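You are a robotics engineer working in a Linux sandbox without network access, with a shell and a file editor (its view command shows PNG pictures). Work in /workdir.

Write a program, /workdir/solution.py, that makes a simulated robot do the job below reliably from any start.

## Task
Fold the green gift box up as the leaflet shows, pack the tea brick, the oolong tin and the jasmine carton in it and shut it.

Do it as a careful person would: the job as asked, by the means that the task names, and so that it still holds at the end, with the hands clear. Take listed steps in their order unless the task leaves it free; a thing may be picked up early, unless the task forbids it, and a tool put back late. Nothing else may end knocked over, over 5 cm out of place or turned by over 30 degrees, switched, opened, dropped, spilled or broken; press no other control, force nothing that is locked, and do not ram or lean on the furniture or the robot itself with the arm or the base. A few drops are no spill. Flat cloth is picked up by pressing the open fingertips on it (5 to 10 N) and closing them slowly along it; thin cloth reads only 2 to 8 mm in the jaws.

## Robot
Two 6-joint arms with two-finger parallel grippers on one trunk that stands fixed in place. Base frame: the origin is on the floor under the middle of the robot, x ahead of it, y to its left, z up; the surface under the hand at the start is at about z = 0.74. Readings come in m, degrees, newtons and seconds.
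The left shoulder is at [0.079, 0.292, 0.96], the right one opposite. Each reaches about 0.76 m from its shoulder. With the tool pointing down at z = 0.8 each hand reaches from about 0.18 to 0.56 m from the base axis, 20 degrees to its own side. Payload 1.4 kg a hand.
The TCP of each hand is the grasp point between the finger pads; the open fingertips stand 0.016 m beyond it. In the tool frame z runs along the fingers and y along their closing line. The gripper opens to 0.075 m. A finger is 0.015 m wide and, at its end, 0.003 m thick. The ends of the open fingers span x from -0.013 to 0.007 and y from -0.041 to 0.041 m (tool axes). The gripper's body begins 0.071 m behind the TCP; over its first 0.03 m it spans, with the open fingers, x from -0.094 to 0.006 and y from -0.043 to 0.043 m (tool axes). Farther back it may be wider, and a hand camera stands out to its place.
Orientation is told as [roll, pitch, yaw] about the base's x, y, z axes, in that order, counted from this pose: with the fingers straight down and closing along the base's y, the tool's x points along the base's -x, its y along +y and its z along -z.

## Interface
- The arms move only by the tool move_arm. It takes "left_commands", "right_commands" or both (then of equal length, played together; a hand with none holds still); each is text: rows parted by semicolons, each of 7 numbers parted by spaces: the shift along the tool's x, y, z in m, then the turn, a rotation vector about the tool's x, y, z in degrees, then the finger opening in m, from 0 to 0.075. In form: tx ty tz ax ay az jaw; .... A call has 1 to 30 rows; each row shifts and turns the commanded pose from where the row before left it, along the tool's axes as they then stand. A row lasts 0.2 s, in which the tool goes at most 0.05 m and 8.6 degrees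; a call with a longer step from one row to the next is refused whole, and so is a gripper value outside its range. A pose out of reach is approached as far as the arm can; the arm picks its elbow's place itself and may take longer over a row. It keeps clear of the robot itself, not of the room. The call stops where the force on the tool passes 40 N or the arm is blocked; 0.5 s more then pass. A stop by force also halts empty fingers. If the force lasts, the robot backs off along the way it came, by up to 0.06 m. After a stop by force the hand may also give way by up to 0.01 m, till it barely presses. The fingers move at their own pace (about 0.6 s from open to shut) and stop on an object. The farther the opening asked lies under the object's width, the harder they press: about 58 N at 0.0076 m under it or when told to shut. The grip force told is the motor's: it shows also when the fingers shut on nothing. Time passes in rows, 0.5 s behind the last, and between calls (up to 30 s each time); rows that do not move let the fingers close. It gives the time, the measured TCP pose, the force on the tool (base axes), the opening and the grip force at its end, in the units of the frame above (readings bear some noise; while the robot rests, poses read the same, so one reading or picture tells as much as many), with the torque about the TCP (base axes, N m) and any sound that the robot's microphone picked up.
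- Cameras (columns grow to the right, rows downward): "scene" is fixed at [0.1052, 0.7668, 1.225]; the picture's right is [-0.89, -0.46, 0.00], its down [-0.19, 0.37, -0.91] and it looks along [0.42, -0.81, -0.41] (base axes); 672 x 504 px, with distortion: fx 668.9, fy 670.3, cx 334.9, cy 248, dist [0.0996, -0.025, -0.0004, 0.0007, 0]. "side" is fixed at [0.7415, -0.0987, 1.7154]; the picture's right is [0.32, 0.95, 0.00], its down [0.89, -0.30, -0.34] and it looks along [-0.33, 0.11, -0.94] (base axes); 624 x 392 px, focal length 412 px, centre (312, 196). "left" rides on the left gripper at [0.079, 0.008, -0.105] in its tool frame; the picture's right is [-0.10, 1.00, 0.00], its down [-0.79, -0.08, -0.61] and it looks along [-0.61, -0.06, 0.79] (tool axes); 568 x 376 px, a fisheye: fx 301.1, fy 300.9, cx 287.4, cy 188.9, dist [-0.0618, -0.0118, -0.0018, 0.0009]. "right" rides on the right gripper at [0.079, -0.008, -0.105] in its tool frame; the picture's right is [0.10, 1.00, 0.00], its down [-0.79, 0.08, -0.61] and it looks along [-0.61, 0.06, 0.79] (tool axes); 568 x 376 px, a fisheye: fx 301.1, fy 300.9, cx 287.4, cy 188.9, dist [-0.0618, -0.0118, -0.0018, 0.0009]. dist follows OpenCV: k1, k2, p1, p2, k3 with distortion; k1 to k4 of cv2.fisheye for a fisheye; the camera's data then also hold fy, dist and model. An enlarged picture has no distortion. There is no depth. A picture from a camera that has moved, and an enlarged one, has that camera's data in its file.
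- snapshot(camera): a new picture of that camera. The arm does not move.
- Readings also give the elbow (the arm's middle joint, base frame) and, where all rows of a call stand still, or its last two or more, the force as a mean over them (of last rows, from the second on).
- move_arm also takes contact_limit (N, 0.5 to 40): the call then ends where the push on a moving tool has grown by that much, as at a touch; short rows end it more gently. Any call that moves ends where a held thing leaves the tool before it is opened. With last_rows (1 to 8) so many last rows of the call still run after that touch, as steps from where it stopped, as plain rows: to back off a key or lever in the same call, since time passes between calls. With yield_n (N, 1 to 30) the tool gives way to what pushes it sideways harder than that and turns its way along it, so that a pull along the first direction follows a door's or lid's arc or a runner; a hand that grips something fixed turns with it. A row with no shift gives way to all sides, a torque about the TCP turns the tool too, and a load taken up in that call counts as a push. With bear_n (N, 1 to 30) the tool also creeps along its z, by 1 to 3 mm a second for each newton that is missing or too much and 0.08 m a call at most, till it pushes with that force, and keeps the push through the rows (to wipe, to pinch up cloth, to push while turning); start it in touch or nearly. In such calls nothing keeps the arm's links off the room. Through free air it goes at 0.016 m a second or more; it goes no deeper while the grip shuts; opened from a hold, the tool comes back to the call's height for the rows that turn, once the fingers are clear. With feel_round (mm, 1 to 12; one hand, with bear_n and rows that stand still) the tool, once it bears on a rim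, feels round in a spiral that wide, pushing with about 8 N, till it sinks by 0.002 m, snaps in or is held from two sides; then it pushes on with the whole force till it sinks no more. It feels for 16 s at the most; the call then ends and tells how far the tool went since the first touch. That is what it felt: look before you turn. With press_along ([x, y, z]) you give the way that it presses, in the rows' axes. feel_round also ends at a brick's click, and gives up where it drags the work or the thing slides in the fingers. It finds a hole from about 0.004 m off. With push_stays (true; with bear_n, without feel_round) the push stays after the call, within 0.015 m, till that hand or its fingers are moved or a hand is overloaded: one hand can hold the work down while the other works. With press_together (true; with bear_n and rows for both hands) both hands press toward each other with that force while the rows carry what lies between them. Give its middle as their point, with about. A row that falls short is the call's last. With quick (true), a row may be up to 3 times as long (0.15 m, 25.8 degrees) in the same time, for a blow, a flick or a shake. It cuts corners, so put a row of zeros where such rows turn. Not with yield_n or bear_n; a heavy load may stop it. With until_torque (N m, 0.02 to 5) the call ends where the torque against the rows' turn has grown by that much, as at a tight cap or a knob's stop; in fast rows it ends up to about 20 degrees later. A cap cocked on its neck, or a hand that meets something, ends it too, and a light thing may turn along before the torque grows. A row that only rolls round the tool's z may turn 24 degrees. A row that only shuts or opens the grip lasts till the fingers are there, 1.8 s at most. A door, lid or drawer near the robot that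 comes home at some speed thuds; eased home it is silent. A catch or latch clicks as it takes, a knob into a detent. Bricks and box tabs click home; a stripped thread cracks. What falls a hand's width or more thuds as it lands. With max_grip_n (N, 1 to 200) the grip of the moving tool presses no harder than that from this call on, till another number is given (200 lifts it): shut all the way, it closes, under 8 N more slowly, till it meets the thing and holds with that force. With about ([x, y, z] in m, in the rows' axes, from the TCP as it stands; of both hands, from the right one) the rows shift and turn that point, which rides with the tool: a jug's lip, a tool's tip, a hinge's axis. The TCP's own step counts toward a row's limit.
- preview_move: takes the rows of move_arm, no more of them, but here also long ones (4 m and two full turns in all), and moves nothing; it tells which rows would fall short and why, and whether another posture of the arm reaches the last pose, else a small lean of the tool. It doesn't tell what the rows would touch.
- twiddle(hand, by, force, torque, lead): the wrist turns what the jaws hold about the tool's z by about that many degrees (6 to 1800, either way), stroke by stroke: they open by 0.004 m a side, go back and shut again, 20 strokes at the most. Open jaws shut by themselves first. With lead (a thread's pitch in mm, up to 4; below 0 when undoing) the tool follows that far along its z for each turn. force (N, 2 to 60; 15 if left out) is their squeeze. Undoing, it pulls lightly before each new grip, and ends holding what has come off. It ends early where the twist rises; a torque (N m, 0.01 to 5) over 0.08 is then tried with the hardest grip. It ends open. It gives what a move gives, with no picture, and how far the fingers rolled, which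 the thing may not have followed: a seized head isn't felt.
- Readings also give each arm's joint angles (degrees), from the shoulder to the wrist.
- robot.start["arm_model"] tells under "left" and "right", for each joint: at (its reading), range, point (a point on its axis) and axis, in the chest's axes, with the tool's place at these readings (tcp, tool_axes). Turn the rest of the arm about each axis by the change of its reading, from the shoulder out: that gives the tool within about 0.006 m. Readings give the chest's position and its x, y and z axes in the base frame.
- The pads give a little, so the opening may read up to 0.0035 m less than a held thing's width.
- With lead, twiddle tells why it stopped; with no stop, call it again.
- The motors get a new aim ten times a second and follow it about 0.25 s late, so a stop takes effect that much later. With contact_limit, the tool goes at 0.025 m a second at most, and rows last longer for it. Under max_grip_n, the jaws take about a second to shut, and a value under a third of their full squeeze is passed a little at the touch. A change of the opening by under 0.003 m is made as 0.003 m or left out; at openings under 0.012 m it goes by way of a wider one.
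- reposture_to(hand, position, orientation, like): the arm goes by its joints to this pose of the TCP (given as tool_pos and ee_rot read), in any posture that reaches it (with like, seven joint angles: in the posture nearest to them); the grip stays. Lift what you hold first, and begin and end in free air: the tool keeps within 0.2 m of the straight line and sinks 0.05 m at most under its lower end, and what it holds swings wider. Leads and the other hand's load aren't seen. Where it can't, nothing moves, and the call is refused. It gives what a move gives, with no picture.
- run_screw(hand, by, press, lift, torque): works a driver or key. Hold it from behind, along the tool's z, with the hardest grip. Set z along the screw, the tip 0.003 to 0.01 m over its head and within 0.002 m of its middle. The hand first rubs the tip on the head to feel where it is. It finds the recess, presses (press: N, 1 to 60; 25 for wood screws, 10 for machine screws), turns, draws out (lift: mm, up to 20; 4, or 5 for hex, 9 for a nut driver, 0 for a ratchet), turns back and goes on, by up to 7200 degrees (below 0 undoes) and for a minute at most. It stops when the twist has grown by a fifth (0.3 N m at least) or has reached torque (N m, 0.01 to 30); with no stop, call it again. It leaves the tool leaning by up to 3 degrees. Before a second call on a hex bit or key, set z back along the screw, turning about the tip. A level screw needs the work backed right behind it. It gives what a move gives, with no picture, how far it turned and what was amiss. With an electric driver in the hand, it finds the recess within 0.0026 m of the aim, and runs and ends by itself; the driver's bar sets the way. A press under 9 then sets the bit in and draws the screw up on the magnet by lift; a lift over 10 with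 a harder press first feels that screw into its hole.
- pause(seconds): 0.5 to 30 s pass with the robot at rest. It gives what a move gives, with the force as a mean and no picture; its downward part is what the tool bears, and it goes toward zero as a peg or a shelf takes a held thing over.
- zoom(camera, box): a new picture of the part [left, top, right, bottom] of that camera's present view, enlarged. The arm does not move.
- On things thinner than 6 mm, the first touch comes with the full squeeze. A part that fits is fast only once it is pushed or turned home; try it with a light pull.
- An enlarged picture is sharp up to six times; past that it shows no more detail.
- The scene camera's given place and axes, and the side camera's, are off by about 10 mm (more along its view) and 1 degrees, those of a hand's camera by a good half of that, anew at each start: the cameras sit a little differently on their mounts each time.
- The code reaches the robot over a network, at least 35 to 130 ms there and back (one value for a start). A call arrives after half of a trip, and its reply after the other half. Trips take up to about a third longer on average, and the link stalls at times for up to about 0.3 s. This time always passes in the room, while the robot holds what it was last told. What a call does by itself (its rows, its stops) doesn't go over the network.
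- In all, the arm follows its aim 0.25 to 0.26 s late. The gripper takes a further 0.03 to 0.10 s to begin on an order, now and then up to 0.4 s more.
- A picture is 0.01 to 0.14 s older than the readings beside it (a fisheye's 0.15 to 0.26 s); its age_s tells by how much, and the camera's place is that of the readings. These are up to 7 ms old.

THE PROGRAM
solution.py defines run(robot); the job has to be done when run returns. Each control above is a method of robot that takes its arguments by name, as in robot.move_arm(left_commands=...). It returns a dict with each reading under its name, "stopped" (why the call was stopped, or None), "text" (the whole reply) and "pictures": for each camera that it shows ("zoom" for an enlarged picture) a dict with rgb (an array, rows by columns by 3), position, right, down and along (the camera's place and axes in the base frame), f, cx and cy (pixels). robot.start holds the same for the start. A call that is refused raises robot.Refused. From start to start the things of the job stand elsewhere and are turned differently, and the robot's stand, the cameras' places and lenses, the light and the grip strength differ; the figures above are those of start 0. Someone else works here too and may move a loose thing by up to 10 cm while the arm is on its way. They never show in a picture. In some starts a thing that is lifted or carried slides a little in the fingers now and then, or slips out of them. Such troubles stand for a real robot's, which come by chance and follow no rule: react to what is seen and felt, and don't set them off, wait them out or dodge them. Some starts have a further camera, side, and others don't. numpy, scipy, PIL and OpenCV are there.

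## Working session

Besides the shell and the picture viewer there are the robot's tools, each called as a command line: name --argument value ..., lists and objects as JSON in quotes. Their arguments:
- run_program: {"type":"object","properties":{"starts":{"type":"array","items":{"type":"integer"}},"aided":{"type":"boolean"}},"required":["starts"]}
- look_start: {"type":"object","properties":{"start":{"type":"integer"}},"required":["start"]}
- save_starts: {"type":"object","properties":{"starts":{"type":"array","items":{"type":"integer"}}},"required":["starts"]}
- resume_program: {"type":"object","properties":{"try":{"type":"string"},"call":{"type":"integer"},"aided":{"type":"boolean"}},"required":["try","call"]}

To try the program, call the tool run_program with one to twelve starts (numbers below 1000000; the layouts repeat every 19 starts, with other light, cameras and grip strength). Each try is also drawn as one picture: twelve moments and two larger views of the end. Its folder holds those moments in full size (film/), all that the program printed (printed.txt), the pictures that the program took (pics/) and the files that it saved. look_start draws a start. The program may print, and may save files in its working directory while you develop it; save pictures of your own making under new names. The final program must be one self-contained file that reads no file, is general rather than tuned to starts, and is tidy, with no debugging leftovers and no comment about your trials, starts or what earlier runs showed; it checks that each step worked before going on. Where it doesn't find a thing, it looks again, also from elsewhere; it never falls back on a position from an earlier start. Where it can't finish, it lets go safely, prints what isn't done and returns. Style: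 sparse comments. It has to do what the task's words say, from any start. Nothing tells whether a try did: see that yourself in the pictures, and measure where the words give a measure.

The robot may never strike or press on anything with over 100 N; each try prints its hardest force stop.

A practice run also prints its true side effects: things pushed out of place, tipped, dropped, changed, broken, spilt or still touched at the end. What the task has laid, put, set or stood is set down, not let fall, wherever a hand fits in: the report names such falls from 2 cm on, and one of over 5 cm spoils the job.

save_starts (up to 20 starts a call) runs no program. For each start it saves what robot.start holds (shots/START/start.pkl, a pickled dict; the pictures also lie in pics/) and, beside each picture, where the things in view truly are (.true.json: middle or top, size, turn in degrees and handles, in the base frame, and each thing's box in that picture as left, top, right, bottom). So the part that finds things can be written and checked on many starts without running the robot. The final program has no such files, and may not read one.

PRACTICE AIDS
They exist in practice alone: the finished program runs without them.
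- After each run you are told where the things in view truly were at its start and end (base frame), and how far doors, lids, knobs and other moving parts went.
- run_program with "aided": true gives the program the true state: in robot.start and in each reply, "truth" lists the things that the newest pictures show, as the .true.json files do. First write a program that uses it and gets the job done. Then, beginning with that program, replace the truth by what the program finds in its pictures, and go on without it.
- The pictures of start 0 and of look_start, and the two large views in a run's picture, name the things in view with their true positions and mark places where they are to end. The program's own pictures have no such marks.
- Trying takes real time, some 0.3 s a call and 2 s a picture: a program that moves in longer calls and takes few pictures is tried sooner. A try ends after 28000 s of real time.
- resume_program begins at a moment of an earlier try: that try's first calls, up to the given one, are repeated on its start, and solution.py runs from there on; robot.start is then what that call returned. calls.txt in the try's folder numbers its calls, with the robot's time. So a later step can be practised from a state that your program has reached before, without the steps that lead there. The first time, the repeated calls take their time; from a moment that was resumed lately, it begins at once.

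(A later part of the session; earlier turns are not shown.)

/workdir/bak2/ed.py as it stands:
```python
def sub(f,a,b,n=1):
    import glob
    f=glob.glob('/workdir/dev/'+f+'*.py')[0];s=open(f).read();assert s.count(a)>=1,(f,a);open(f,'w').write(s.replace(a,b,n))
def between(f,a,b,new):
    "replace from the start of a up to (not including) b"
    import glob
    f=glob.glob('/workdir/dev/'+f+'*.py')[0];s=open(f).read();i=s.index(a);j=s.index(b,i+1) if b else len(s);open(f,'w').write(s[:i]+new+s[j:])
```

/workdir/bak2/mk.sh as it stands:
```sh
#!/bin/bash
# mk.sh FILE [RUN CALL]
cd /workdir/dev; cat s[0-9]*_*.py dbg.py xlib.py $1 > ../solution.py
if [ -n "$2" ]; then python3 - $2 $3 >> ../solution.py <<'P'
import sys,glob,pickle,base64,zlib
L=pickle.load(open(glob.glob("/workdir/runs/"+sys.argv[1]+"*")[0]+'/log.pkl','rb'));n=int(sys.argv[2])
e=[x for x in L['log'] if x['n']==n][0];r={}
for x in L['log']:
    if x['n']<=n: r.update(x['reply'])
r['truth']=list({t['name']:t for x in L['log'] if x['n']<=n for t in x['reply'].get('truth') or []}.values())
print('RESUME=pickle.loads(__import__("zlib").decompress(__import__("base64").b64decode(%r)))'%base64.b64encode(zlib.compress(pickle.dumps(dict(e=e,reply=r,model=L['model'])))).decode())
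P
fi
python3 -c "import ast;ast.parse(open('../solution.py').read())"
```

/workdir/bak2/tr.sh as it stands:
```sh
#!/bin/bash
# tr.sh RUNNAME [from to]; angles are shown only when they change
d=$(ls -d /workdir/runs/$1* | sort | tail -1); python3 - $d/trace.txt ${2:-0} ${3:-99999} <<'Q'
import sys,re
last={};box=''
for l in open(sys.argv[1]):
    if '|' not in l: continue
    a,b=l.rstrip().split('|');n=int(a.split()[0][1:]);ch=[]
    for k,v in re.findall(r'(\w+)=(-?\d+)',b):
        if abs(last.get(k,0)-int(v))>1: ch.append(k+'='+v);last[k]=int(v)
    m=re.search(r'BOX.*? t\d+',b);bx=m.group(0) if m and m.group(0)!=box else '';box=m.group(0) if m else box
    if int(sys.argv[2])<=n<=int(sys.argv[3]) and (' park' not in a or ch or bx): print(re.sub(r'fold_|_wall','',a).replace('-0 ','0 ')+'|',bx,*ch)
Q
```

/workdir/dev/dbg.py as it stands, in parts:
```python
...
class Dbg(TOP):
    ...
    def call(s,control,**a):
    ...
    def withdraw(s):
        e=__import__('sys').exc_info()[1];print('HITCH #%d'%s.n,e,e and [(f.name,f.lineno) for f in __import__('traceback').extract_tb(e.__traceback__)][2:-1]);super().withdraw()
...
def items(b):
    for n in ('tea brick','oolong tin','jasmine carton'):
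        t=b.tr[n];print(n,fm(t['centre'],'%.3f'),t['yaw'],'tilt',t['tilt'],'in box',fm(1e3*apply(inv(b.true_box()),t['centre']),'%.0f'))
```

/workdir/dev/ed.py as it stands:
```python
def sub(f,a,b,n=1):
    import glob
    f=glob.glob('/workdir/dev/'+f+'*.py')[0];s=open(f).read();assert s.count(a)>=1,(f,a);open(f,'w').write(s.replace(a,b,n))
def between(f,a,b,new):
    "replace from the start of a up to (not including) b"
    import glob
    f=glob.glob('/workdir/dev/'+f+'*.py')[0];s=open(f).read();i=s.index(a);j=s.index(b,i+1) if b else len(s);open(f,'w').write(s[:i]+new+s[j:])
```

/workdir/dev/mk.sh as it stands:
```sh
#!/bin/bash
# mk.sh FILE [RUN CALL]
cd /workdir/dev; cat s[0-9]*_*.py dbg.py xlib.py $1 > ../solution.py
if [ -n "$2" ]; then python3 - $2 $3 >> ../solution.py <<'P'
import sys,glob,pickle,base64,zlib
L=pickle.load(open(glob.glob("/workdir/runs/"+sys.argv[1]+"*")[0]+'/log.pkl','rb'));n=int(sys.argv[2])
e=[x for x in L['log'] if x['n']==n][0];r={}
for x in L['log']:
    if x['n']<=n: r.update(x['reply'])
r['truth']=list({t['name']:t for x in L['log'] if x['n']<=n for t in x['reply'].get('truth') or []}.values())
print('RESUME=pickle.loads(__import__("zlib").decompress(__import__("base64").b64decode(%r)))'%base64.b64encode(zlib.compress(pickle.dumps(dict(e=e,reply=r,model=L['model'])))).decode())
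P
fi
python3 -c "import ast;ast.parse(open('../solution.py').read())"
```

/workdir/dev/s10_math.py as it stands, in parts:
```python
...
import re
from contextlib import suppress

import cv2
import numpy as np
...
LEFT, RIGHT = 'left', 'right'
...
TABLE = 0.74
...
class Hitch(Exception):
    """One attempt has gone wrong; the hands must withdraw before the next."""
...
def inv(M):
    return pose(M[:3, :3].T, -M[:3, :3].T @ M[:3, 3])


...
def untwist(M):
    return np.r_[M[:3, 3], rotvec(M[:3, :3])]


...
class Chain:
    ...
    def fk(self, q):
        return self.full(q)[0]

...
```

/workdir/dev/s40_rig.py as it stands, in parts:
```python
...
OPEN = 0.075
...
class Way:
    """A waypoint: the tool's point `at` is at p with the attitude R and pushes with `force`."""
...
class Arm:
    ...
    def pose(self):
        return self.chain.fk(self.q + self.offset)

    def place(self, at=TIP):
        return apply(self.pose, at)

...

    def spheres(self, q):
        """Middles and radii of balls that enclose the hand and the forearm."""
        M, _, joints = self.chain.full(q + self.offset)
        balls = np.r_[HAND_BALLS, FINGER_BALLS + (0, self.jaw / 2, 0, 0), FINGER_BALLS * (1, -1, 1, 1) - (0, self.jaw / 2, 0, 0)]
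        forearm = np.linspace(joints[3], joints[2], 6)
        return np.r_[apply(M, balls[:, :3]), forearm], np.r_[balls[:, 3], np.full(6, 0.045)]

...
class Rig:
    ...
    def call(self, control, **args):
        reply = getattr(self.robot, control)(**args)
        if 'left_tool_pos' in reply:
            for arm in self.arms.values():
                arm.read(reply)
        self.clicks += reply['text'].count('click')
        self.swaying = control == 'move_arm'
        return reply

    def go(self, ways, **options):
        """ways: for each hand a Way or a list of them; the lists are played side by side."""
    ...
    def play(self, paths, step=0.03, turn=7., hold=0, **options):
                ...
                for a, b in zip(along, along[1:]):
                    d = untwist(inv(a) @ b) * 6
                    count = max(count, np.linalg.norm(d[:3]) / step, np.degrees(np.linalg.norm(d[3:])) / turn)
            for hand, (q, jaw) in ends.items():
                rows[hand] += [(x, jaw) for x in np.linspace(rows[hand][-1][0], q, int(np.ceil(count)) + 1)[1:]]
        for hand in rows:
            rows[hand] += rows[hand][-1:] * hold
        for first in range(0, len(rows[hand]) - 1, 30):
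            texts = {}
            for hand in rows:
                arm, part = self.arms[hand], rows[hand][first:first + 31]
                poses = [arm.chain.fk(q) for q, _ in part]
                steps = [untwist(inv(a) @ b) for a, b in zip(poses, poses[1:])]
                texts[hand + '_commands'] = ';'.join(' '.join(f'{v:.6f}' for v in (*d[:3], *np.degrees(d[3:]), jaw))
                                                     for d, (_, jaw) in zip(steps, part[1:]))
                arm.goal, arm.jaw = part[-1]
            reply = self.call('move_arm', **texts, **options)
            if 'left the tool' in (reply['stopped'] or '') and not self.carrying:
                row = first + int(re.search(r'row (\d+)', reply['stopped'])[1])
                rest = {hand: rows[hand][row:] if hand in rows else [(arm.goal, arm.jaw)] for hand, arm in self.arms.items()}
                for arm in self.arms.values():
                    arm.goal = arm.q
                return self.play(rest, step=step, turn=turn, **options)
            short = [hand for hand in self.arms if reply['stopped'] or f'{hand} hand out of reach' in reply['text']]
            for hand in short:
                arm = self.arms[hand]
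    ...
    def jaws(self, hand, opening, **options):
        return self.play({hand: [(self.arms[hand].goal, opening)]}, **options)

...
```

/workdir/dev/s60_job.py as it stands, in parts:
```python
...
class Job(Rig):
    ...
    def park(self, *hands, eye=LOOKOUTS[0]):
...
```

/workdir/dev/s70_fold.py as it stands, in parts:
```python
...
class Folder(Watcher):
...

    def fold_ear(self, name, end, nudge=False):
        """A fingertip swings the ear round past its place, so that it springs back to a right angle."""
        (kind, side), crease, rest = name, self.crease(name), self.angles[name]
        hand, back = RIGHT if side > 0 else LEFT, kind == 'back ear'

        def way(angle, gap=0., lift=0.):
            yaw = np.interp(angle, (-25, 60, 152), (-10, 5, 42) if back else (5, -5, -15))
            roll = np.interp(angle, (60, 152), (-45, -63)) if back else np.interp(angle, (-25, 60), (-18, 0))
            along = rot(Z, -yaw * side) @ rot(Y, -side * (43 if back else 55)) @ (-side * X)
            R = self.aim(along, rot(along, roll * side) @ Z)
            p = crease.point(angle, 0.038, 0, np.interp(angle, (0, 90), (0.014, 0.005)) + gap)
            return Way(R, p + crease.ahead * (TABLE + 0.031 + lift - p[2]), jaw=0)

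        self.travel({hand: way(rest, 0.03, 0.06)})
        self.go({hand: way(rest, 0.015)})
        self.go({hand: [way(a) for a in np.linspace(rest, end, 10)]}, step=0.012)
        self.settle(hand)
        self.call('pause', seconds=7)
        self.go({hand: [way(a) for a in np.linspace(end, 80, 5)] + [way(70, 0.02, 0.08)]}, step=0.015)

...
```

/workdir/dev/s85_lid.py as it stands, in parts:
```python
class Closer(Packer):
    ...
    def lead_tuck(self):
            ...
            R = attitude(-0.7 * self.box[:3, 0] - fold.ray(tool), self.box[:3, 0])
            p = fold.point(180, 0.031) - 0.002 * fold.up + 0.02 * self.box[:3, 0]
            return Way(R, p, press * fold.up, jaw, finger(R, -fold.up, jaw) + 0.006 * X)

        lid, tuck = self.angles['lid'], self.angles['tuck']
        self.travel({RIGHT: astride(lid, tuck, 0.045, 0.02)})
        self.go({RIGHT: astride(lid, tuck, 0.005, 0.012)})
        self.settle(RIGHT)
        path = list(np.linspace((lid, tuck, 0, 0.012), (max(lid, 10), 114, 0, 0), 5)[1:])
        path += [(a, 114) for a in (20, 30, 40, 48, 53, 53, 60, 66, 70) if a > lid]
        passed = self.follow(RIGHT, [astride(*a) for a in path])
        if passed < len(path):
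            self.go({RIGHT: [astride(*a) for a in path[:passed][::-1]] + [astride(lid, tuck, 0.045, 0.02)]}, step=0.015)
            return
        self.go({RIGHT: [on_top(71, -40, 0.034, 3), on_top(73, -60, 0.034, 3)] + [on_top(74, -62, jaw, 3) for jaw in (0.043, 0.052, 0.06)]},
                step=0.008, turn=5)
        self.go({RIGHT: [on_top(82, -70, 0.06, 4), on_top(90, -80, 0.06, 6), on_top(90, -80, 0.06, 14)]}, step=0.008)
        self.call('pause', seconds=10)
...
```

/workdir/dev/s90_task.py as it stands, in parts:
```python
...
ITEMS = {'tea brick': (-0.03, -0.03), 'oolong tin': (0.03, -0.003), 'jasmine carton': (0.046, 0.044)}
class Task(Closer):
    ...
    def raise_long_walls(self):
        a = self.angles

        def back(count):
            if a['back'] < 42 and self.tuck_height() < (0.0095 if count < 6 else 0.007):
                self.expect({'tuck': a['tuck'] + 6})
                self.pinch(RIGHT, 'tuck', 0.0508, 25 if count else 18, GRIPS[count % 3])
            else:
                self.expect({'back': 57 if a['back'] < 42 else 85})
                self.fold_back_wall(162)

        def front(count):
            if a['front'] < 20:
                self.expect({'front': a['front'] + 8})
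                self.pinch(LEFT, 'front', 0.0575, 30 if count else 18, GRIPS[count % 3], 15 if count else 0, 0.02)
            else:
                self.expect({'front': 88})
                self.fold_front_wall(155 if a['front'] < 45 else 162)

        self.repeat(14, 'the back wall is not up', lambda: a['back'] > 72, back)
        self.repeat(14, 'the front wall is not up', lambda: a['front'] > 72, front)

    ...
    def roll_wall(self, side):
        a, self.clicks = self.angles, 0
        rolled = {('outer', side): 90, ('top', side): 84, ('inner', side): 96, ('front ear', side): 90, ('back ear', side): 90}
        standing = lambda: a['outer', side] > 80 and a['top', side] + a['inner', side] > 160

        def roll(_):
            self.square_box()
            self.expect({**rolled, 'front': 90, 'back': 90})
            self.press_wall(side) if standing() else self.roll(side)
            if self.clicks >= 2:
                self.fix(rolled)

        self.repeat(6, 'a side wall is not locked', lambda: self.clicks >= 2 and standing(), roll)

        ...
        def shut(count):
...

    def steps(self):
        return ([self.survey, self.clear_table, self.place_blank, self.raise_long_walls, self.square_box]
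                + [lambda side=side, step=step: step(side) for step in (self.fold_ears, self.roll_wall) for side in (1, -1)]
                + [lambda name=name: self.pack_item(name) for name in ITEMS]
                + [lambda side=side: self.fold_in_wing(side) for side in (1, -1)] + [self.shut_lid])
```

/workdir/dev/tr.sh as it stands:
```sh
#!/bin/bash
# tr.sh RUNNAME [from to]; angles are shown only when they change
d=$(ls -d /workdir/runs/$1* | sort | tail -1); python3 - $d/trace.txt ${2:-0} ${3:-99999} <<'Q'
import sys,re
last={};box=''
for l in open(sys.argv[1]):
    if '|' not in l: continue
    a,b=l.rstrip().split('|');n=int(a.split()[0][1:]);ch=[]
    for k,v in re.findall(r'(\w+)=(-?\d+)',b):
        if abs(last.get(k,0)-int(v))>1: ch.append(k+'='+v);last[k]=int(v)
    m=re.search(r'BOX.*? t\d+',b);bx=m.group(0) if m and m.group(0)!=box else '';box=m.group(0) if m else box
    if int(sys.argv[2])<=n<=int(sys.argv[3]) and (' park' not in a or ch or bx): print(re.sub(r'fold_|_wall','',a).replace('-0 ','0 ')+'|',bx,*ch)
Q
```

```bash
cd /workdir/dev; cat > e1.py <<'P'
from ed import *
between('s40',"            texts = {}\n","            if 'left the tool'",'''            parts = {hand: rows[hand][first:first + 31] for hand in rows}
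            reply = self.call('move_arm', **{f'{hand}_commands': self.arms[hand].commands(part) for hand, part in parts.items()}, **options)
            for hand, part in parts.items():
                self.arms[hand].goal, self.arms[hand].jaw = part[-1]
''')
sub('s40',"    def spheres(self, q):",'''    def commands(self, rows):
        """The text for move_arm that leads from the first of these (joints, jaw) through the rest."""
        poses = [self.chain.fk(q) for q, _ in rows]
        steps = [untwist(inv(a) @ b) for a, b in zip(poses, poses[1:])]
        return ';'.join(' '.join(f'{v:.6f}' for v in (*d[:3], *np.degrees(d[3:]), np.clip(jaw, 0, OPEN)))
                        for d, (_, jaw) in zip(steps, rows[1:]))

    def spheres(self, q):''')
sub('s40',"        reply = getattr(self.robot, control)(**args)\n",'''        try:
            reply = getattr(self.robot, control)(**args)
        except self.robot.Refused as refusal:
            raise Hitch(f'{control} was refused: {refusal}') from refusal
''')
sub('s70',"def fold_ear(self, name, end, nudge=False)","def fold_ear(self, name, end)")
between('s90',"    def steps(self):",None,'''    def steps(self):
        sides = {RIGHT: 1, LEFT: -1}.items()
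        return ([('find the blank and the teas', self.survey), ('set the teas aside', self.clear_table),
                 ('slide the blank into place', self.place_blank), ('raise the long walls', self.raise_long_walls)]
                + [(f'fold in the {word} ears', partial(self.fold_ears, side)) for word, side in sides]
                + [(f'roll and lock the {word} wall', partial(self.roll_wall, side)) for word, side in sides]
                + [(f'pack the {name}', partial(self.pack_item, name)) for name in ITEMS]
                + [(f'fold the {word} wing', partial(self.fold_in_wing, side)) for word, side in sides]
                + [('shut the lid', self.shut_lid)])

    def perform(self, step):
        """Every step first sees what is left to do, so it can be begun anew after a hitch."""
        try:
            step()
        except Hitch:
            self.withdraw()
            step()

    def let_go(self):
        """Lowers a held item till it rests, opens the hands and takes them away."""
        for hand, arm in self.arms.items():
            if self.carrying and 0.03 < arm.width < 0.06:
                with suppress(Hitch):
                    self.go({hand: Way(arm.pose[:3, :3], np.r_[arm.place()[:2], TABLE + 0.007])}, step=0.008, contact_limit=12)
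                self.jaws(hand, arm.width + 0.015, hold=3)
        self.carrying = False
        self.withdraw()
        self.park()


def run(robot):
    task = Task(robot)
    steps = task.steps()
    for count, (_, step) in enumerate(steps):
        try:
            task.perform(step)
        except Exception as trouble:
            with suppress(Hitch):
                task.let_go()
            print(f'Stopped: {trouble}. Not done:', ', '.join(what for what, _ in steps[count:]))
            return
    print('The box is folded, packed and shut.')
''')
sub('s10',"from contextlib import suppress\n","from contextlib import suppress\nfrom functools import partial\n")
P
python3 e1.py; cat > x10.py <<'P'
def main(b):
    for i,(what,step) in enumerate(b.steps()):
        if i>=FROM: b.perform(step)
    print('DONE',b.n,'cpu %.0f'%time.process_time());items(b)
FROM=0  # 0 survey 1 clear 2 place 3 walls 4-5 ears 6-7 rolls 8-10 pack 11-12 wings 13 lid
P
grep -n "arm.goal" s40_rig.py dbg.py
```

```text
s40_rig.py:135:                rest = {hand: rows[hand][row:] if hand in rows else [(arm.goal, arm.jaw)] for hand, arm in self.arms.items()}
s40_rig.py:137:                    arm.goal = arm.q
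s40_rig.py:142:                arm.goal, arm.target, arm.lost = arm.q, arm.q, True
```

```bash
cd /workdir/dev; cat > e1.py <<'P'
from ed import *
sub('s90',"        a, self.clicks = self.angles, 0\n","        a = self.angles\n")
sub('s90',"lambda: self.clicks >= 2 and standing(), roll)","lambda: standing() and ('top', side) not in self.loose, roll)")
P
python3 e1.py; ./mk.sh x10.py; ./tr.sh 078_start30 585 660; ./tr.sh 078_start36 625 660
```

```text
#585 bend_tuck:1625 r 16 51 187 f 0 1 1 g45 | 
#586 bend_tuck:1626 r 17 53 187 f 0 0 1 g2 | 
#587 bend_tuck:1627 r 20 42 177 f -1 4 -1 g2 |  tuck=64
#588 follow:1592 r 20 60 172 f -2 5 -1 g2 | BOX -1 -0 -0 y4 t0 lid=-9 tuck=85
#589 follow:1592 r 20 74 167 f -3 10 -3 g2 |  back=85 lid=-14 tuck=93
#590 follow:1592 r 21 91 158 f -1 8 -3 g2 |  lid=-24 tuck=103
#591 follow:1592 r 21 104 148 f 0 9 -4 g2 |  lid=-34 tuck=112
#593 bend_tuck:1630 r 17 52 177 f 1 0 0 g2 | BOX -0 -1 1 y3 t0 back=90 Linn=97 lid=-11 tuck=68
#594 bend_tuck:1631 r 23 6 201 f 0 1 0 g35 | BOX -0 -1 -0 y3 t0 lid=-13 tuck=66
#595 shut:1828 l -202 -42 120 f 0 0 1 g0 | 
#603 pin:1607 l -85 -39 115 f 1 0 0 g0 | BOX -1 -1 -0 y3 t0
#604 pin:1608 l -86 -40 70 f 1 0 -1 g0 | 
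#605 pin:1609 l -87 -40 67 f 1 0 -1 g0 | 
#606 pin:1610 l -86 -40 66 f 0 0 0 g0 | 
#607 pin:1611 l -92 -40 58 f 1 0 -17 g0 | 
#608 lead_tuck:1650 r 39 74 219 f 1 0 1 g54 | 
#609 lead_tuck:1651 r 18 68 185 f 0 0 1 g46 |  tuck=75
#610 lead_tuck:1652 r 18 69 186 f 1 0 2 g46 |  tuck=71
#611 follow:1592 r 17 54 177 f 0 0 0 g46 |  lid=-8 tuck=85
#612 follow:1592 r 16 43 171 f -1 0 0 g43 |  lid=-5 tuck=93
#613 follow:1592 r 16 38 167 f -2 0 -2 g39 |  lid=-3 tuck=98
#614 follow:1592 r 15 33 165 f -3 1 -6 g34 |  tuck=101
#615 follow:1592 r 14 24 162 f -4 1 -8 g34 |  lid=4 tuck=103
#616 lead_tuck:1657 r 39 76 218 f 1 0 1 g53 |  lid=-4 tuck=66
#617 shut:1828 l -202 -42 121 f 0 0 1 g0 | 
#625 pin:1607 l -86 -42 115 f 1 0 0 g0 | 
#626 pin:1608 l -86 -41 69 f 0 0 0 g0 | 
#627 pin:1609 l -87 -42 67 f 0 0 0 g0 | 
#628 pin:1610 l -86 -41 67 f 0 0 1 g0 | 
#629 pin:1611 l -90 -40 58 f 0 0 -16 g0 | 
#630 lead_tuck:1650 r 40 51 219 f 0 1 0 g53 | 
#631 lead_tuck:1651 r 18 47 187 f 0 0 0 g45 |  tuck=70
#632 lead_tuck:1652 r 19 51 187 f 0 0 1 g45 | 
#633 follow:1592 r 16 38 174 f 0 1 0 g45 |  tuck=84
#634 follow:1592 r 16 33 168 f -1 1 0 g42 |  lid=2 tuck=92
#635 follow:1592 r 16 28 160 f -1 1 -1 g39 |  lid=4 tuck=103
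#636 follow:1592 r 16 24 154 f -1 1 -2 g34 |  lid=8 tuck=111
#637 follow:1592 r 15 9 144 f -1 1 -2 g34 |  lid=17 tuck=114
#638 follow:1592 r 14 1 138 f -1 1 -3 g34 |  lid=22 tuck=118
#639 follow:1592 r 13 -8 126 f -1 1 -3 g34 |  lid=31 tuck=122
#640 follow:1592 r 12 -19 114 f -1 1 -4 g34 |  lid=42 tuck=120
#641 follow:1592 r 14 -26 105 f -1 2 -4 g35 |  lid=51 tuck=116
#642 follow:1592 r 14 -26 104 f -1 2 -4 g35 | 
#643 follow:1592 r 15 -35 89 f -1 3 -4 g34 |  lid=64 tuck=110
#644 follow:1592 r 16 -38 79 f -1 4 -4 g36 |  lid=71 tuck=106
#645 follow:1592 r 16 -38 74 f -3 6 -6 g35 |  lid=75
#647 play:760 l -91 -37 58 f 1 0 -17 g0 r 19 -53 70 f 2 -1 1 g60 | BOX -2 4 -0 y5 t0 lid=82 tuck=96
#647 lead_tuck:1659 r 19 -53 70 f 2 -1 1 g60 | 
#648 lead_tuck:1661 r 21 -65 55 f -2 1 -16 g60 |  lid=91 tuck=88
#650 lead_tuck:1663 r 16 -27 124 f 0 1 1 g60 | 
#651 shut:1828 l -204 -41 120 f 1 0 1 g0 | 
#625 follow:1592 r 18 75 167 f -1 10 -3 g2 | BOX -2 3 -0 y1 t0 lid=-14 tuck=92
#626 follow:1592 r 18 93 159 f 1 8 -3 g2 |  back=84 lid=-24 tuck=102
#627 follow:1592 r 18 106 149 f 1 8 -3 g2 |  lid=-33 tuck=111
#629 bend_tuck:1630 r 19 52 178 f 1 1 0 g2 | BOX 0 0 1 y-1 t0 back=90 lid=-10 tuck=68
#630 bend_tuck:1631 r 24 8 207 f 0 1 0 g35 | BOX 0 0 -0 y-1 t0 lid=-13 tuck=65
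#631 shut:1828 l -200 -39 122 f 0 0 0 g0 | 
#639 pin:1607 l -85 -33 118 f 2 0 -2 g0 | 
#640 pin:1608 l -85 -35 74 f 2 0 -3 g0 | 
#641 pin:1609 l -86 -40 67 f 1 0 -2 g0 | 
#642 pin:1610 l -86 -40 67 f 1 -1 -1 g0 | 
#643 pin:1611 l -90 -41 58 f 1 0 -17 g0 | 
#644 lead_tuck:1650 r 40 76 228 f 0 0 -2 g53 | 
#645 lead_tuck:1651 r 16 70 193 f 0 0 -1 g45 | 
#646 lead_tuck:1652 r 17 70 194 f 0 0 -2 g45 | 
#647 follow:1592 r 15 57 184 f -1 0 -2 g45 |  lid=-9 tuck=76
#648 follow:1592 r 15 44 175 f -1 0 -3 g42 |  lid=-5 tuck=86
#649 follow:1592 r 15 34 167 f -1 1 -4 g39 |  tuck=96
#650 follow:1592 r 14 32 165 f -3 1 -8 g34 |  tuck=99
#651 follow:1592 r 14 22 161 f -4 1 -11 g34 |  lid=6
#652 lead_tuck:1657 r 41 76 227 f -1 0 -1 g53 |  lid=-2 tuck=65
#653 shut:1828 l -199 -40 122 f -1 0 1 g0 | 
```

```bash
cd /workdir/dev; cat > e1.py <<'P'
from ed import *
sub('s85',"        path = list(np.linspace((lid, tuck, 0, 0.012), (max(lid, 10), 114, 0, 0), 5)[1:])\n",
"        path = [*np.linspace((lid, tuck, 0, 0.012), (lid + 7, 110, 0, 0.012), 4)[1:], (max(lid, 8), 114, 0, 0.003)]\n")
P
python3 e1.py; ./mk.sh x10.py
```

```text
(no output)
```

run_program --starts '[38,39,40,41,42,43,48,50,53,54,55,56]' --aided true

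```text
start 38: the program ran to its end; ended at 1139 s after 653 calls; force stops 0; side effects: none; picture: runs/079_start38/film.png
truly, at the start (base frame, m): green gift box middle [0.4, 0.003, 0.741], turned -146.0 degrees; tea brick middle [0.49, 0.307, 0.75], turned 99.0 degrees; green gift box inside top [0.403, 0.0, 0.743], turned -146.0 degrees; oolong tin middle [0.44, 0.22, 0.751], turned -76.0 degrees; jasmine carton middle [0.355, -0.276, 0.751], turned 75.0 degrees; green gift box right back ear middle [0.352, -0.128, 0.741], turned to 0.0 degrees (shut 90.0, open 0.0); green gift box right wall top middle [0.272, -0.083, 0.741], turned to -0.0 degrees (shut 90.0, open 0.0); green gift box right outer wall middle [0.299, -0.065, 0.741], turned to -0.0 degrees (shut 90.0, open 0.0); green gift box right inner wall middle [0.246, -0.101, 0.741], turned to -0.0 degrees (shut 90.0, open 0.0); green gift box right lid wing middle [0.407, -0.191, 0.741], turned to 0.0 degrees (shut 90.0, open 0.0); green gift box right front ear middle [0.26, 0.007, 0.741], turned to -0.0 degrees (shut 90.0, open 0.0); green gift box back wall middle [0.447, -0.066, 0.741], turned to -0.0 degrees (shut 90.0, open 0.0); green gift box lid middle [0.493, -0.133, 0.741], turned to -0.0 degrees (shut 90.0, open 0.0); green gift box front wall middle [0.354, 0.072, 0.741], turned to 0.0 degrees (shut 90.0, open 0.0); green gift box tuck flap middle [0.536, -0.197, 0.741], turned to -0.0 degrees (shut 90.0, open 0.0); green gift box left front ear middle [0.449, 0.135, 0.741], turned to -0.0 degrees (shut 90.0, open 0.0)
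truly, at the end (base frame, m): green gift box middle [0.373, -0.001, 0.741], turned -88.0 degrees; tea brick middle [0.38, 0.051, 0.753], turned 83.0 degrees; green gift box inside top [0.377, -0.001, 0.743], turned -88.0 degrees; oolong tin middle [0.382, 0.009, 0.754], turned -94.0 degrees; jasmine carton middle [0.374, -0.044, 0.754], turned 91.0 degrees; green gift box right wall top middle [0.375, -0.092, 0.8], turned to 81.5 degrees (shut 90.0, open 0.0); green gift box left wall top middle [0.37, 0.089, 0.8], turned to 82.2 degrees (shut 90.0, open 0.0); green gift box right front ear middle [0.345, -0.092, 0.769], turned to 89.5 degrees (shut 90.0, open 0.0); green gift box right outer wall middle [0.375, -0.095, 0.771], turned to 89.6 degrees (shut 90.0, open 0.0); green gift box right lid wing middle [0.376, -0.081, 0.776], turned to 96.4 degrees (shut 90.0, open 0.0); green gift box left outer wall middle [0.37, 0.092, 0.771], turned to 89.6 degrees (shut 90.0, open 0.0); green gift box right inner wall middle [0.375, -0.088, 0.772], turned to 97.7 degrees (shut 90.0, open 0.0); green gift box left front ear middle [0.34, 0.088, 0.769], turned to 89.5 degrees (shut 90.0, open 0.0); green gift box left lid wing middle [0.372, 0.08, 0.776], turned to 91.9 degrees (shut 90.0, open 0.0); green gift box left inner wall middle [0.371, 0.085, 0.772], turned to 97.1 degrees (shut 90.0, open 0.0); green gift box right back ear middle [0.405, -0.091, 0.769], turned to 89.5 degrees (shut 90.0, open 0.0)
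truly, parts that move: green gift box right back ear turns from 90 (shut) to 0 (open) degrees: 0 at the start, -50.5 to 157.3 on the way, 89.5 at the end; green gift box right wall top turns from 90 (shut) to 0 (open) degrees: -0 at the start, -0.1 to 99.2 on the way, 81.5 at the end; green gift box right outer wall turns from 90 (shut) to 0 (open) degrees: -0 at the start, -0 to 90.5 on the way, 89.6 at the end; green gift box right inner wall turns from 90 (shut) to 0 (open) degrees: -0 at the start, -0.1 to 110.1 on the way, 97.7 at the end; green gift box right lid wing turns from 90 (shut) to 0 (open) degrees: 0 at the start, 0 to 162.9 on the way, 96.4 at the end; green gift box right front ear turns from 90 (shut) to 0 (open) degrees: -0 at the start, -28.8 to 147.2 on the way, 89.5 at the end; green gift box back wall turns from 90 (shut) to 0 (open) degrees: -0 at the start, -0 to 152.6 on the way, 91 at the end; green gift box lid turns from 90 (shut) to 0 (open) degrees: -0 at the start, -32.3 to 91.5 on the way, 91.5 at the end
#34 found(5) tea -7 -2 ool -6 -8 jas -1 -2; #34 take tea 180/15; #48 take jas 0/15; #61 take ool 0/15; #138 395 -6 -176 fix -3 -1 -0; misfit 1.3 3 sights 3/0.4 3/0.4
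#154 tuck=3; #170; #186; #202 tuck=14; #219 back=57; #248 back=91 Lbe=-26 Rbe=-27; #264 front=4; #280 front=12 back=78 lid=-3; #296 399 -12 -177 front=19 Rbe=-24; #312 front=28 Lbe=-23; #339 front=89 Lfe=-12 Rfe=-13 Lbe=-20 Rbe=-21; #352 370 -3 -90; #377 front=80 Lfe=-5 Rfe=89 Rbe=95 Lfe!-5/-13; #402 front=76 Lfe=94 Lbe=88; #433 click, click; #443 front=89 back=89 Rbe=90 Rout=90 Rtop=84 Rinn=96; #467 click, click; #479 Lfe=90 Lout=91 Ltop=84 Linn=96; #492; #492 take tea 180/30; #511; in -33 5; #511 take ool 0/30; #530; in -6 7; #530 take jas 0/30; #549 371 -4 -89; in 46 3; #572 tuck=9 Rwin=98; #595 Lwin=92 Rwin=91 Rwin!91/96; #620 lid=-11 tuck=64 Rwin!91/96; #653 lid=93 tuck=87 ag0.72 Rwin!91/96; DONE 653 cpu 113
tea tilt 0 in box -52 9 13; ool tilt 0 in box -10 9 14; jas tilt 0 in box 43 -1 14;

start 39: the program ran to its end; ended at 1141 s after 650 calls; force stops 0; side effects: none; picture: runs/079_start39/film.png
truly, at the start (base frame, m): green gift box middle [0.416, -0.169, 0.741], turned 175.0 degrees; tea brick middle [0.422, 0.198, 0.75], turned -94.0 degrees; green gift box inside top [0.415, -0.173, 0.743], turned 175.0 degrees; oolong tin middle [0.396, 0.279, 0.751], turned -149.0 degrees; jasmine carton middle [0.462, -0.5, 0.751], turned 97.0 degrees; green gift box right front ear middle [0.309, -0.078, 0.741], turned to -0.0 degrees (shut 90.0, open 0.0); green gift box right back ear middle [0.296, -0.241, 0.741], turned to 0.0 degrees (shut 90.0, open 0.0); green gift box right outer wall middle [0.294, -0.159, 0.741], turned to -0.0 degrees (shut 90.0, open 0.0); green gift box back wall middle [0.409, -0.252, 0.741], turned to -0.0 degrees (shut 90.0, open 0.0); green gift box right wall top middle [0.261, -0.156, 0.741],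 turned to 0.0 degrees (shut 90.0, open 0.0); green gift box right inner wall middle [0.23, -0.153, 0.741], turned to 0.0 degrees (shut 90.0, open 0.0); green gift box right lid wing middle [0.299, -0.325, 0.741], turned to 0.0 degrees (shut 90.0, open 0.0); green gift box front wall middle [0.423, -0.087, 0.741], turned to 0.0 degrees (shut 90.0, open 0.0); green gift box lid middle [0.402, -0.333, 0.741], turned to -0.0 degrees (shut 90.0, open 0.0); green gift box left back ear middle [0.522, -0.26, 0.741], turned to 0.0 degrees (shut 90.0, open 0.0); green gift box left outer wall middle [0.538, -0.179, 0.741], turned to -0.0 degrees (shut 90.0, open 0.0)
truly, at the end (base frame, m): green gift box middle [0.369, 0.0, 0.741], turned -89.0 degrees; tea brick middle [0.382, 0.053, 0.753], turned -98.0 degrees; green gift box inside top [0.373, 0.0, 0.743], turned -89.0 degrees; oolong tin middle [0.38, 0.007, 0.754], turned -95.0 degrees; jasmine carton middle [0.374, -0.044, 0.754], turned 92.0 degrees; green gift box right wall top middle [0.37, -0.09, 0.8], turned to 90.2 degrees (shut 90.0, open 0.0); green gift box left wall top middle [0.367, 0.09, 0.8], turned to 81.5 degrees (shut 90.0, open 0.0); green gift box right front ear middle [0.34, -0.091, 0.769], turned to 89.5 degrees (shut 90.0, open 0.0); green gift box right outer wall middle [0.37, -0.094, 0.771], turned to 89.5 degrees (shut 90.0, open 0.0); green gift box right lid wing middle [0.371, -0.08, 0.776], turned to 94.1 degrees (shut 90.0, open 0.0); green gift box right inner wall middle [0.37, -0.086, 0.771], turned to 89.1 degrees (shut 90.0, open 0.0); green gift box left outer wall middle [0.367, 0.093, 0.771], turned to 89.6 degrees (shut 90.0, open 0.0); green gift box left front ear middle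 [0.336, 0.09, 0.769], turned to 89.5 degrees (shut 90.0, open 0.0); green gift box left lid wing middle [0.368, 0.082, 0.776], turned to 90.0 degrees (shut 90.0, open 0.0); green gift box left inner wall middle [0.367, 0.086, 0.772], turned to 97.8 degrees (shut 90.0, open 0.0); green gift box left back ear middle [0.397, 0.091, 0.769], turned to 89.5 degrees (shut 90.0, open 0.0)
truly, parts that move: green gift box right front ear turns from 90 (shut) to 0 (open) degrees: -0 at the start, -29.1 to 144.9 on the way, 89.5 at the end; green gift box right back ear turns from 90 (shut) to 0 (open) degrees: 0 at the start, -39.5 to 149.8 on the way, 89.5 at the end; green gift box right outer wall turns from 90 (shut) to 0 (open) degrees: -0 at the start, -0 to 90.5 on the way, 89.5 at the end; green gift box back wall turns from 90 (shut) to 0 (open) degrees: -0 at the start, -0 to 149.7 on the way, 91 at the end; green gift box right wall top turns from 90 (shut) to 0 (open) degrees: 0 at the start, 0 to 98.6 on the way, 90.2 at the end; green gift box right inner wall turns from 90 (shut) to 0 (open) degrees: 0 at the start, 0 to 110.4 on the way, 89.1 at the end; green gift box right lid wing turns from 90 (shut) to 0 (open) degrees: 0 at the start, 0 to 159.1 on the way, 94.1 at the end; green gift box front wall turns from 90 (shut) to 0 (open) degrees: 0 at the start, 0 to 148.8 on the way, 89.3 at the end
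#13 left hand out of reach, approached as far as the arm can: row 12 (row 12: the arm would meet the other arm; short by 0.004 m and 7; #33 found(5) tea 4 -5 ool 5 -3 jas -9 2; #33 take ool 180/15; #46 take tea 0/15; #136 403 -10 -179 fix 0 -5 -0; misfit 0.8 2 sights 1/0.3 3/0.3
#152 tuck=5; #168 tuck=14; #185 back=57; #214 back=89 Lbe=-20 Rbe=-20; #230 front=6; #246 front=12 back=77; #262 front=20; #278 front=27; #305 400 -2 -178 front=89 Lfe=-13 Rfe=-13 Lbe=-17 Rbe=-17; #318 367 -2 -90; #343 front=79 Rfe=88 Rbe=90; #368 front=76 Lfe=91 Lbe=87; #417 front=90 back=86 Rout=91 Rtop=84 Rinn=96; #421 click, click; #428; #464 click, click; #473 back=90 Lbe=90 Lout=90 Ltop=84 Linn=96; #473 take tea 0/30; #492; in -35 11; #492 take ool 0/30; #511; in -6 11; #511 take jas 180/30; #533 364 -7 -89; in 47 8; #556 tuck=9 Rwin=96; #579 Lwin=91 Rwin=91; #604 380 -13 -89 tuck=57; #617 370 -4 -90; #650 lid=93 tuck=86 ag0.77; DONE 650 cpu 115
tea tilt 0 in box -53 14 13; ool tilt 0 in box -7 11 14; jas tilt 0 in box 44 4 14;

start 40: the program ran to its end; ended at 1073 s after 631 calls; force stops 0; side effects: none; picture: runs/079_start40/film.png
truly, at the start (base frame, m): green gift box middle [0.314, 0.013, 0.741], turned -115.0 degrees; tea brick middle [0.266, 0.402, 0.75], turned 121.0 degrees; green gift box inside top [0.318, 0.011, 0.743], turned -115.0 degrees; oolong tin middle [0.302, 0.262, 0.751], turned 94.0 degrees; jasmine carton middle [0.434, -0.25, 0.751], turned -177.0 degrees; green gift box front wall middle [0.239, 0.048, 0.741], turned to 0.0 degrees (shut 90.0, open 0.0); green gift box right outer wall middle [0.262, -0.098, 0.741], turned to -0.0 degrees (shut 90.0, open 0.0); green gift box right front ear middle [0.192, -0.055, 0.741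], turned to -0.0 degrees (shut 90.0, open 0.0); green gift box right wall top middle [0.248, -0.127, 0.741], turned to 0.0 degrees (shut 90.0, open 0.0); green gift box back wall middle [0.389, -0.023, 0.741], turned to -0.0 degrees (shut 90.0, open 0.0); green gift box right back ear middle [0.339, -0.125, 0.741], turned to 0.0 degrees (shut 90.0, open 0.0); green gift box right inner wall middle [0.234, -0.156, 0.741], turned to 0.0 degrees (shut 90.0, open 0.0); green gift box left front ear middle [0.289, 0.15, 0.741], turned to -0.0 degrees (shut 90.0, open 0.0); green gift box left outer wall middle [0.367, 0.124, 0.741], turned to -0.0 degrees (shut 90.0, open 0.0); green gift box left wall top middle [0.38, 0.153, 0.741], turned to 0.0 degrees (shut 90.0, open 0.0); green gift box left back ear middle [0.437, 0.081, 0.741], turned to 0.0 degrees (shut 90.0, open 0.0)
truly, at the end (base frame, m): green gift box middle [0.36, -0.007, 0.741], turned -89.0 degrees; tea brick middle [0.37, 0.045, 0.753], turned 80.0 degrees; green gift box inside top [0.364, -0.007, 0.743], turned -89.0 degrees; oolong tin middle [0.368, 0.002, 0.754], turned 84.0 degrees; jasmine carton middle [0.369, -0.051, 0.754], turned -89.0 degrees; green gift box right wall top middle [0.362, -0.097, 0.8], turned to 80.8 degrees (shut 90.0, open 0.0); green gift box left wall top middle [0.358, 0.083, 0.8], turned to 83.1 degrees (shut 90.0, open 0.0); green gift box right front ear middle [0.332, -0.098, 0.769], turned to 89.5 degrees (shut 90.0, open 0.0); green gift box right outer wall middle [0.362, -0.1, 0.771], turned to 89.6 degrees (shut 90.0, open 0.0); green gift box right lid wing middle [0.363, -0.088, 0.776], turned to 92.2 degrees (shut 90.0, open 0.0); green gift box right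 inner wall middle [0.362, -0.093, 0.772], turned to 98.4 degrees (shut 90.0, open 0.0); green gift box left outer wall middle [0.358, 0.087, 0.771], turned to 89.6 degrees (shut 90.0, open 0.0); green gift box left lid wing middle [0.359, 0.074, 0.776], turned to 92.0 degrees (shut 90.0, open 0.0); green gift box left front ear middle [0.327, 0.082, 0.769], turned to 89.5 degrees (shut 90.0, open 0.0); green gift box left inner wall middle [0.358, 0.079, 0.772], turned to 96.2 degrees (shut 90.0, open 0.0); green gift box right back ear middle [0.392, -0.096, 0.769], turned to 89.5 degrees (shut 90.0, open 0.0)
truly, parts that move: green gift box front wall turns from 90 (shut) to 0 (open) degrees: 0 at the start, 0 to 147.6 on the way, 89.3 at the end; green gift box right outer wall turns from 90 (shut) to 0 (open) degrees: -0 at the start, -0 to 90.4 on the way, 89.6 at the end; green gift box right front ear turns from 90 (shut) to 0 (open) degrees: -0 at the start, -30.8 to 146.8 on the way, 89.5 at the end; green gift box right wall top turns from 90 (shut) to 0 (open) degrees: 0 at the start, -0.1 to 99.4 on the way, 80.8 at the end; green gift box back wall turns from 90 (shut) to 0 (open) degrees: -0 at the start, -0.1 to 153.7 on the way, 91 at the end; green gift box right back ear turns from 90 (shut) to 0 (open) degrees: 0 at the start, -54.7 to 149.5 on the way, 89.5 at the end; green gift box right inner wall turns from 90 (shut) to 0 (open) degrees: 0 at the start, 0 to 105.5 on the way, 98.4 at the end; green gift box left front ear turns from 90 (shut) to 0 (open) degrees: -0 at the start, -30.8 to 149.6 on the way, 89.5 at the end
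#34 found(5) tea 1 -4 ool 1 0 jas 4 4; #34 take tea 0/-20; #47 take ool 180/0; #54 stopped in row 12 (left hand): the held thing left the tool; the commanded pose is now the measured one; HITCH #55 a move was stopped [('stow', 1738), ('shift', 1537), ('carry', 1945), ('carry', 1516), ('deliver', 1534), ('bring', 1527)]
#61 UNSEEN ool 0.37; #68 found(7) ool 1 -1; #68 take ool 180/15; #81 take jas 0/15; #176 347 -1 -179 fix 5 3 -0; misfit 0.7 2 sights 2/0.4 2/0.3
#192 tuck=5; #208 tuck=12; #225 back=56; #252 back=92 Lbe=-29 Rbe=-29; #268 front=4 back=89 Rfe=9 Rfe!9/0; #284 front=12 back=76 tuck=10 Rfe=0 Lbe=-26 Rbe=-26; #300 front=21; #325 346 4 -178 front=88 Lfe=-14 Rfe=-15 Lbe=-22 Rbe=-22; #338 365 -1 -89; #363 front=78 Rfe=89 Rbe=90; #388 tuck=12 Lfe=90 Lbe=89; #420 click, click; #430 front=89 back=88 Rout=90 Rtop=84 Rinn=96; #459 click, click; #470 Lout=91 Ltop=84 Linn=96; #470 take tea 0/30; #489; in -34 6; #489 take ool 0/30; #508; in -6 5; #508 take jas 0/30; #527 367 -3 -88; in 47 7; #550 tuck=9 Rwin=93; #573 Lwin=93; #598 lid=-12 tuck=65; #631 lid=93 tuck=89 ag0.76; DONE 631 cpu 117
tea tilt 0 in box -52 11 13; ool tilt 0 in box -9 8 14; jas tilt 0 in box 44 8 14;

start 41: the program ran to its end; ended at 199 s after 143 calls; force stops 0; side effects: none; picture: runs/079_start41/film.png
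truly, at the start (base frame, m): green gift box middle [0.275, -0.103, 0.741], turned -87.0 degrees; tea brick middle [0.497, 0.197, 0.75], turned -110.0 degrees; green gift box inside top [0.279, -0.103, 0.743], turned -87.0 degrees; oolong tin middle [0.391, 0.18, 0.751], turned -169.0 degrees; jasmine carton middle [0.386, -0.366, 0.751], turned -69.0 degrees; green gift box left wall top middle [0.268, 0.052, 0.741], turned to 0.0 degrees (shut 90.0, open 0.0); green gift box left inner wall middle [0.267, 0.083, 0.741], turned to 0.0 degrees (shut 90.0, open 0.0); green gift box left outer wall middle [0.269, 0.019, 0.741], turned to -0.0 degrees (shut 90.0, open 0.0); green gift box left back ear middle [0.351, 0.014, 0.741], turned to 0.0 degrees (shut 90.0, open 0.0); green gift box left front ear middle [0.188, 0.007, 0.741], turned to -0.0 degrees (shut 90.0, open 0.0); green gift box left lid wing middle [0.435, 0.008, 0.741], turned to 0.0 degrees (shut 90.0, open 0.0); green gift box back wall middle [0.358, -0.099, 0.741], turned to -0.0 degrees (shut 90.0, open 0.0); green gift box right outer wall middle [0.281, -0.225, 0.741], turned to -0.0 degrees (shut 90.0, open 0.0); green gift box front wall middle [0.192, -0.107, 0.741], turned to 0.0 degrees (shut 90.0, open 0.0); green gift box right back ear middle [0.362, -0.213, 0.741], turned to 0.0 degrees (shut 90.0, open 0.0); green gift box right wall top middle [0.282, -0.258, 0.741], turned to 0.0 degrees (shut 90.0, open 0.0)
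truly, at the end (base frame, m): green gift box middle [0.275, -0.103, 0.741], turned -87.0 degrees; tea brick middle [0.494, 0.402, 0.75], turned -90.0 degrees; green gift box inside top [0.279, -0.103, 0.743], turned -87.0 degrees; oolong tin middle [0.375, 0.402, 0.751], turned -90.0 degrees; jasmine carton middle [0.372, -0.453, 0.751], turned -89.0 degrees; green gift box right inner wall middle [0.283, -0.289, 0.741], turned to 0.0 degrees (shut 90.0, open 0.0); green gift box right wall top middle [0.282, -0.258, 0.741], turned to 0.0 degrees (shut 90.0, open 0.0); green gift box right outer wall middle [0.281, -0.225, 0.741], turned to -0.0 degrees (shut 90.0, open 0.0); green gift box right back ear middle [0.362, -0.213, 0.741], turned to 0.0 degrees (shut 90.0, open 0.0); green gift box right lid wing middle [0.445, -0.199, 0.741], turned to 0.0 degrees (shut 90.0, open 0.0); green gift box right front ear middle [0.199, -0.22, 0.741], turned to -0.0 degrees (shut 90.0, open 0.0); green gift box left inner wall middle [0.267, 0.083, 0.741], turned to 0.0 degrees (shut 90.0, open 0.0); green gift box back wall middle [0.358, -0.099, 0.741], turned to -0.0 degrees (shut 90.0, open 0.0); green gift box left wall top middle [0.268, 0.052, 0.741], turned to 0.0 degrees (shut 90.0, open 0.0); green gift box lid middle [0.439, -0.096, 0.741], turned to -0.0 degrees (shut 90.0, open 0.0); green gift box front wall middle [0.192, -0.107, 0.741], turned to 0.0 degrees (shut 90.0, open 0.0)
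truly, parts that move: green gift box left wall top turns from 90 (shut) to 0 (open) degrees: 0 at the start, 0 to 0 on the way, 0 at the end; green gift box left inner wall turns from 90 (shut) to 0 (open) degrees: 0 at the start, 0 to 0 on the way, 0 at the end; green gift box left outer wall turns from 90 (shut) to 0 (open) degrees: -0 at the start, -0 to -0 on the way, -0 at the end; green gift box left back ear turns from 90 (shut) to 0 (open) degrees: 0 at the start, 0 to 0 on the way, 0 at the end; green gift box left front ear turns from 90 (shut) to 0 (open) degrees: -0 at the start, -0 to -0 on the way, -0 at the end; green gift box left lid wing turns from 90 (shut) to 0 (open) degrees: 0 at the start, 0 to 0 on the way, 0 at the end; green gift box back wall turns from 90 (shut) to 0 (open) degrees: -0 at the start, -0 to -0 on the way, -0 at the end; green gift box right outer wall turns from 90 (shut) to 0 (open) degrees: -0 at the start, -0 to -0 on the way, -0 at the end
#10 left hand out of reach, approached as far as the arm can: row 2 (row 2: the arm would meet the other arm; short by 0.007 m and 7.0; #11 left hand out of reach, approached as far as the arm can: row 1 (row 1: the arm would meet the other arm; short by 0.005 m and 7.0; #12 left hand out of reach, approached as far as the arm can: row 1 (row 1: the arm would meet the other arm; short by 0.006 m and 7.0; #13 left hand out of reach, approached as far as the arm can: row 1 (row 1: the arm would meet the other arm; short by 0.007 m and 8.0; #36 found(5) tea -7 -6 ool -3 1 jas -7 6; #36 take jas 0/15; #49 take tea 0/15; #65 take ool 0/15; #78 take ool 0/15; #91 take ool 0/15; #104 take ool 0/15; #117 take ool 0/15; #130 take ool 0/15; GIVEUP the oolong tin could not be set aside [('main', 1997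), ('perform', 1865), ('clear_table', 1742), ('repeat', 1717)]

start 42: the program ran to its end; ended at 307 s after 264 calls; force stops 0; side effects: none; picture: runs/079_start42/film.png
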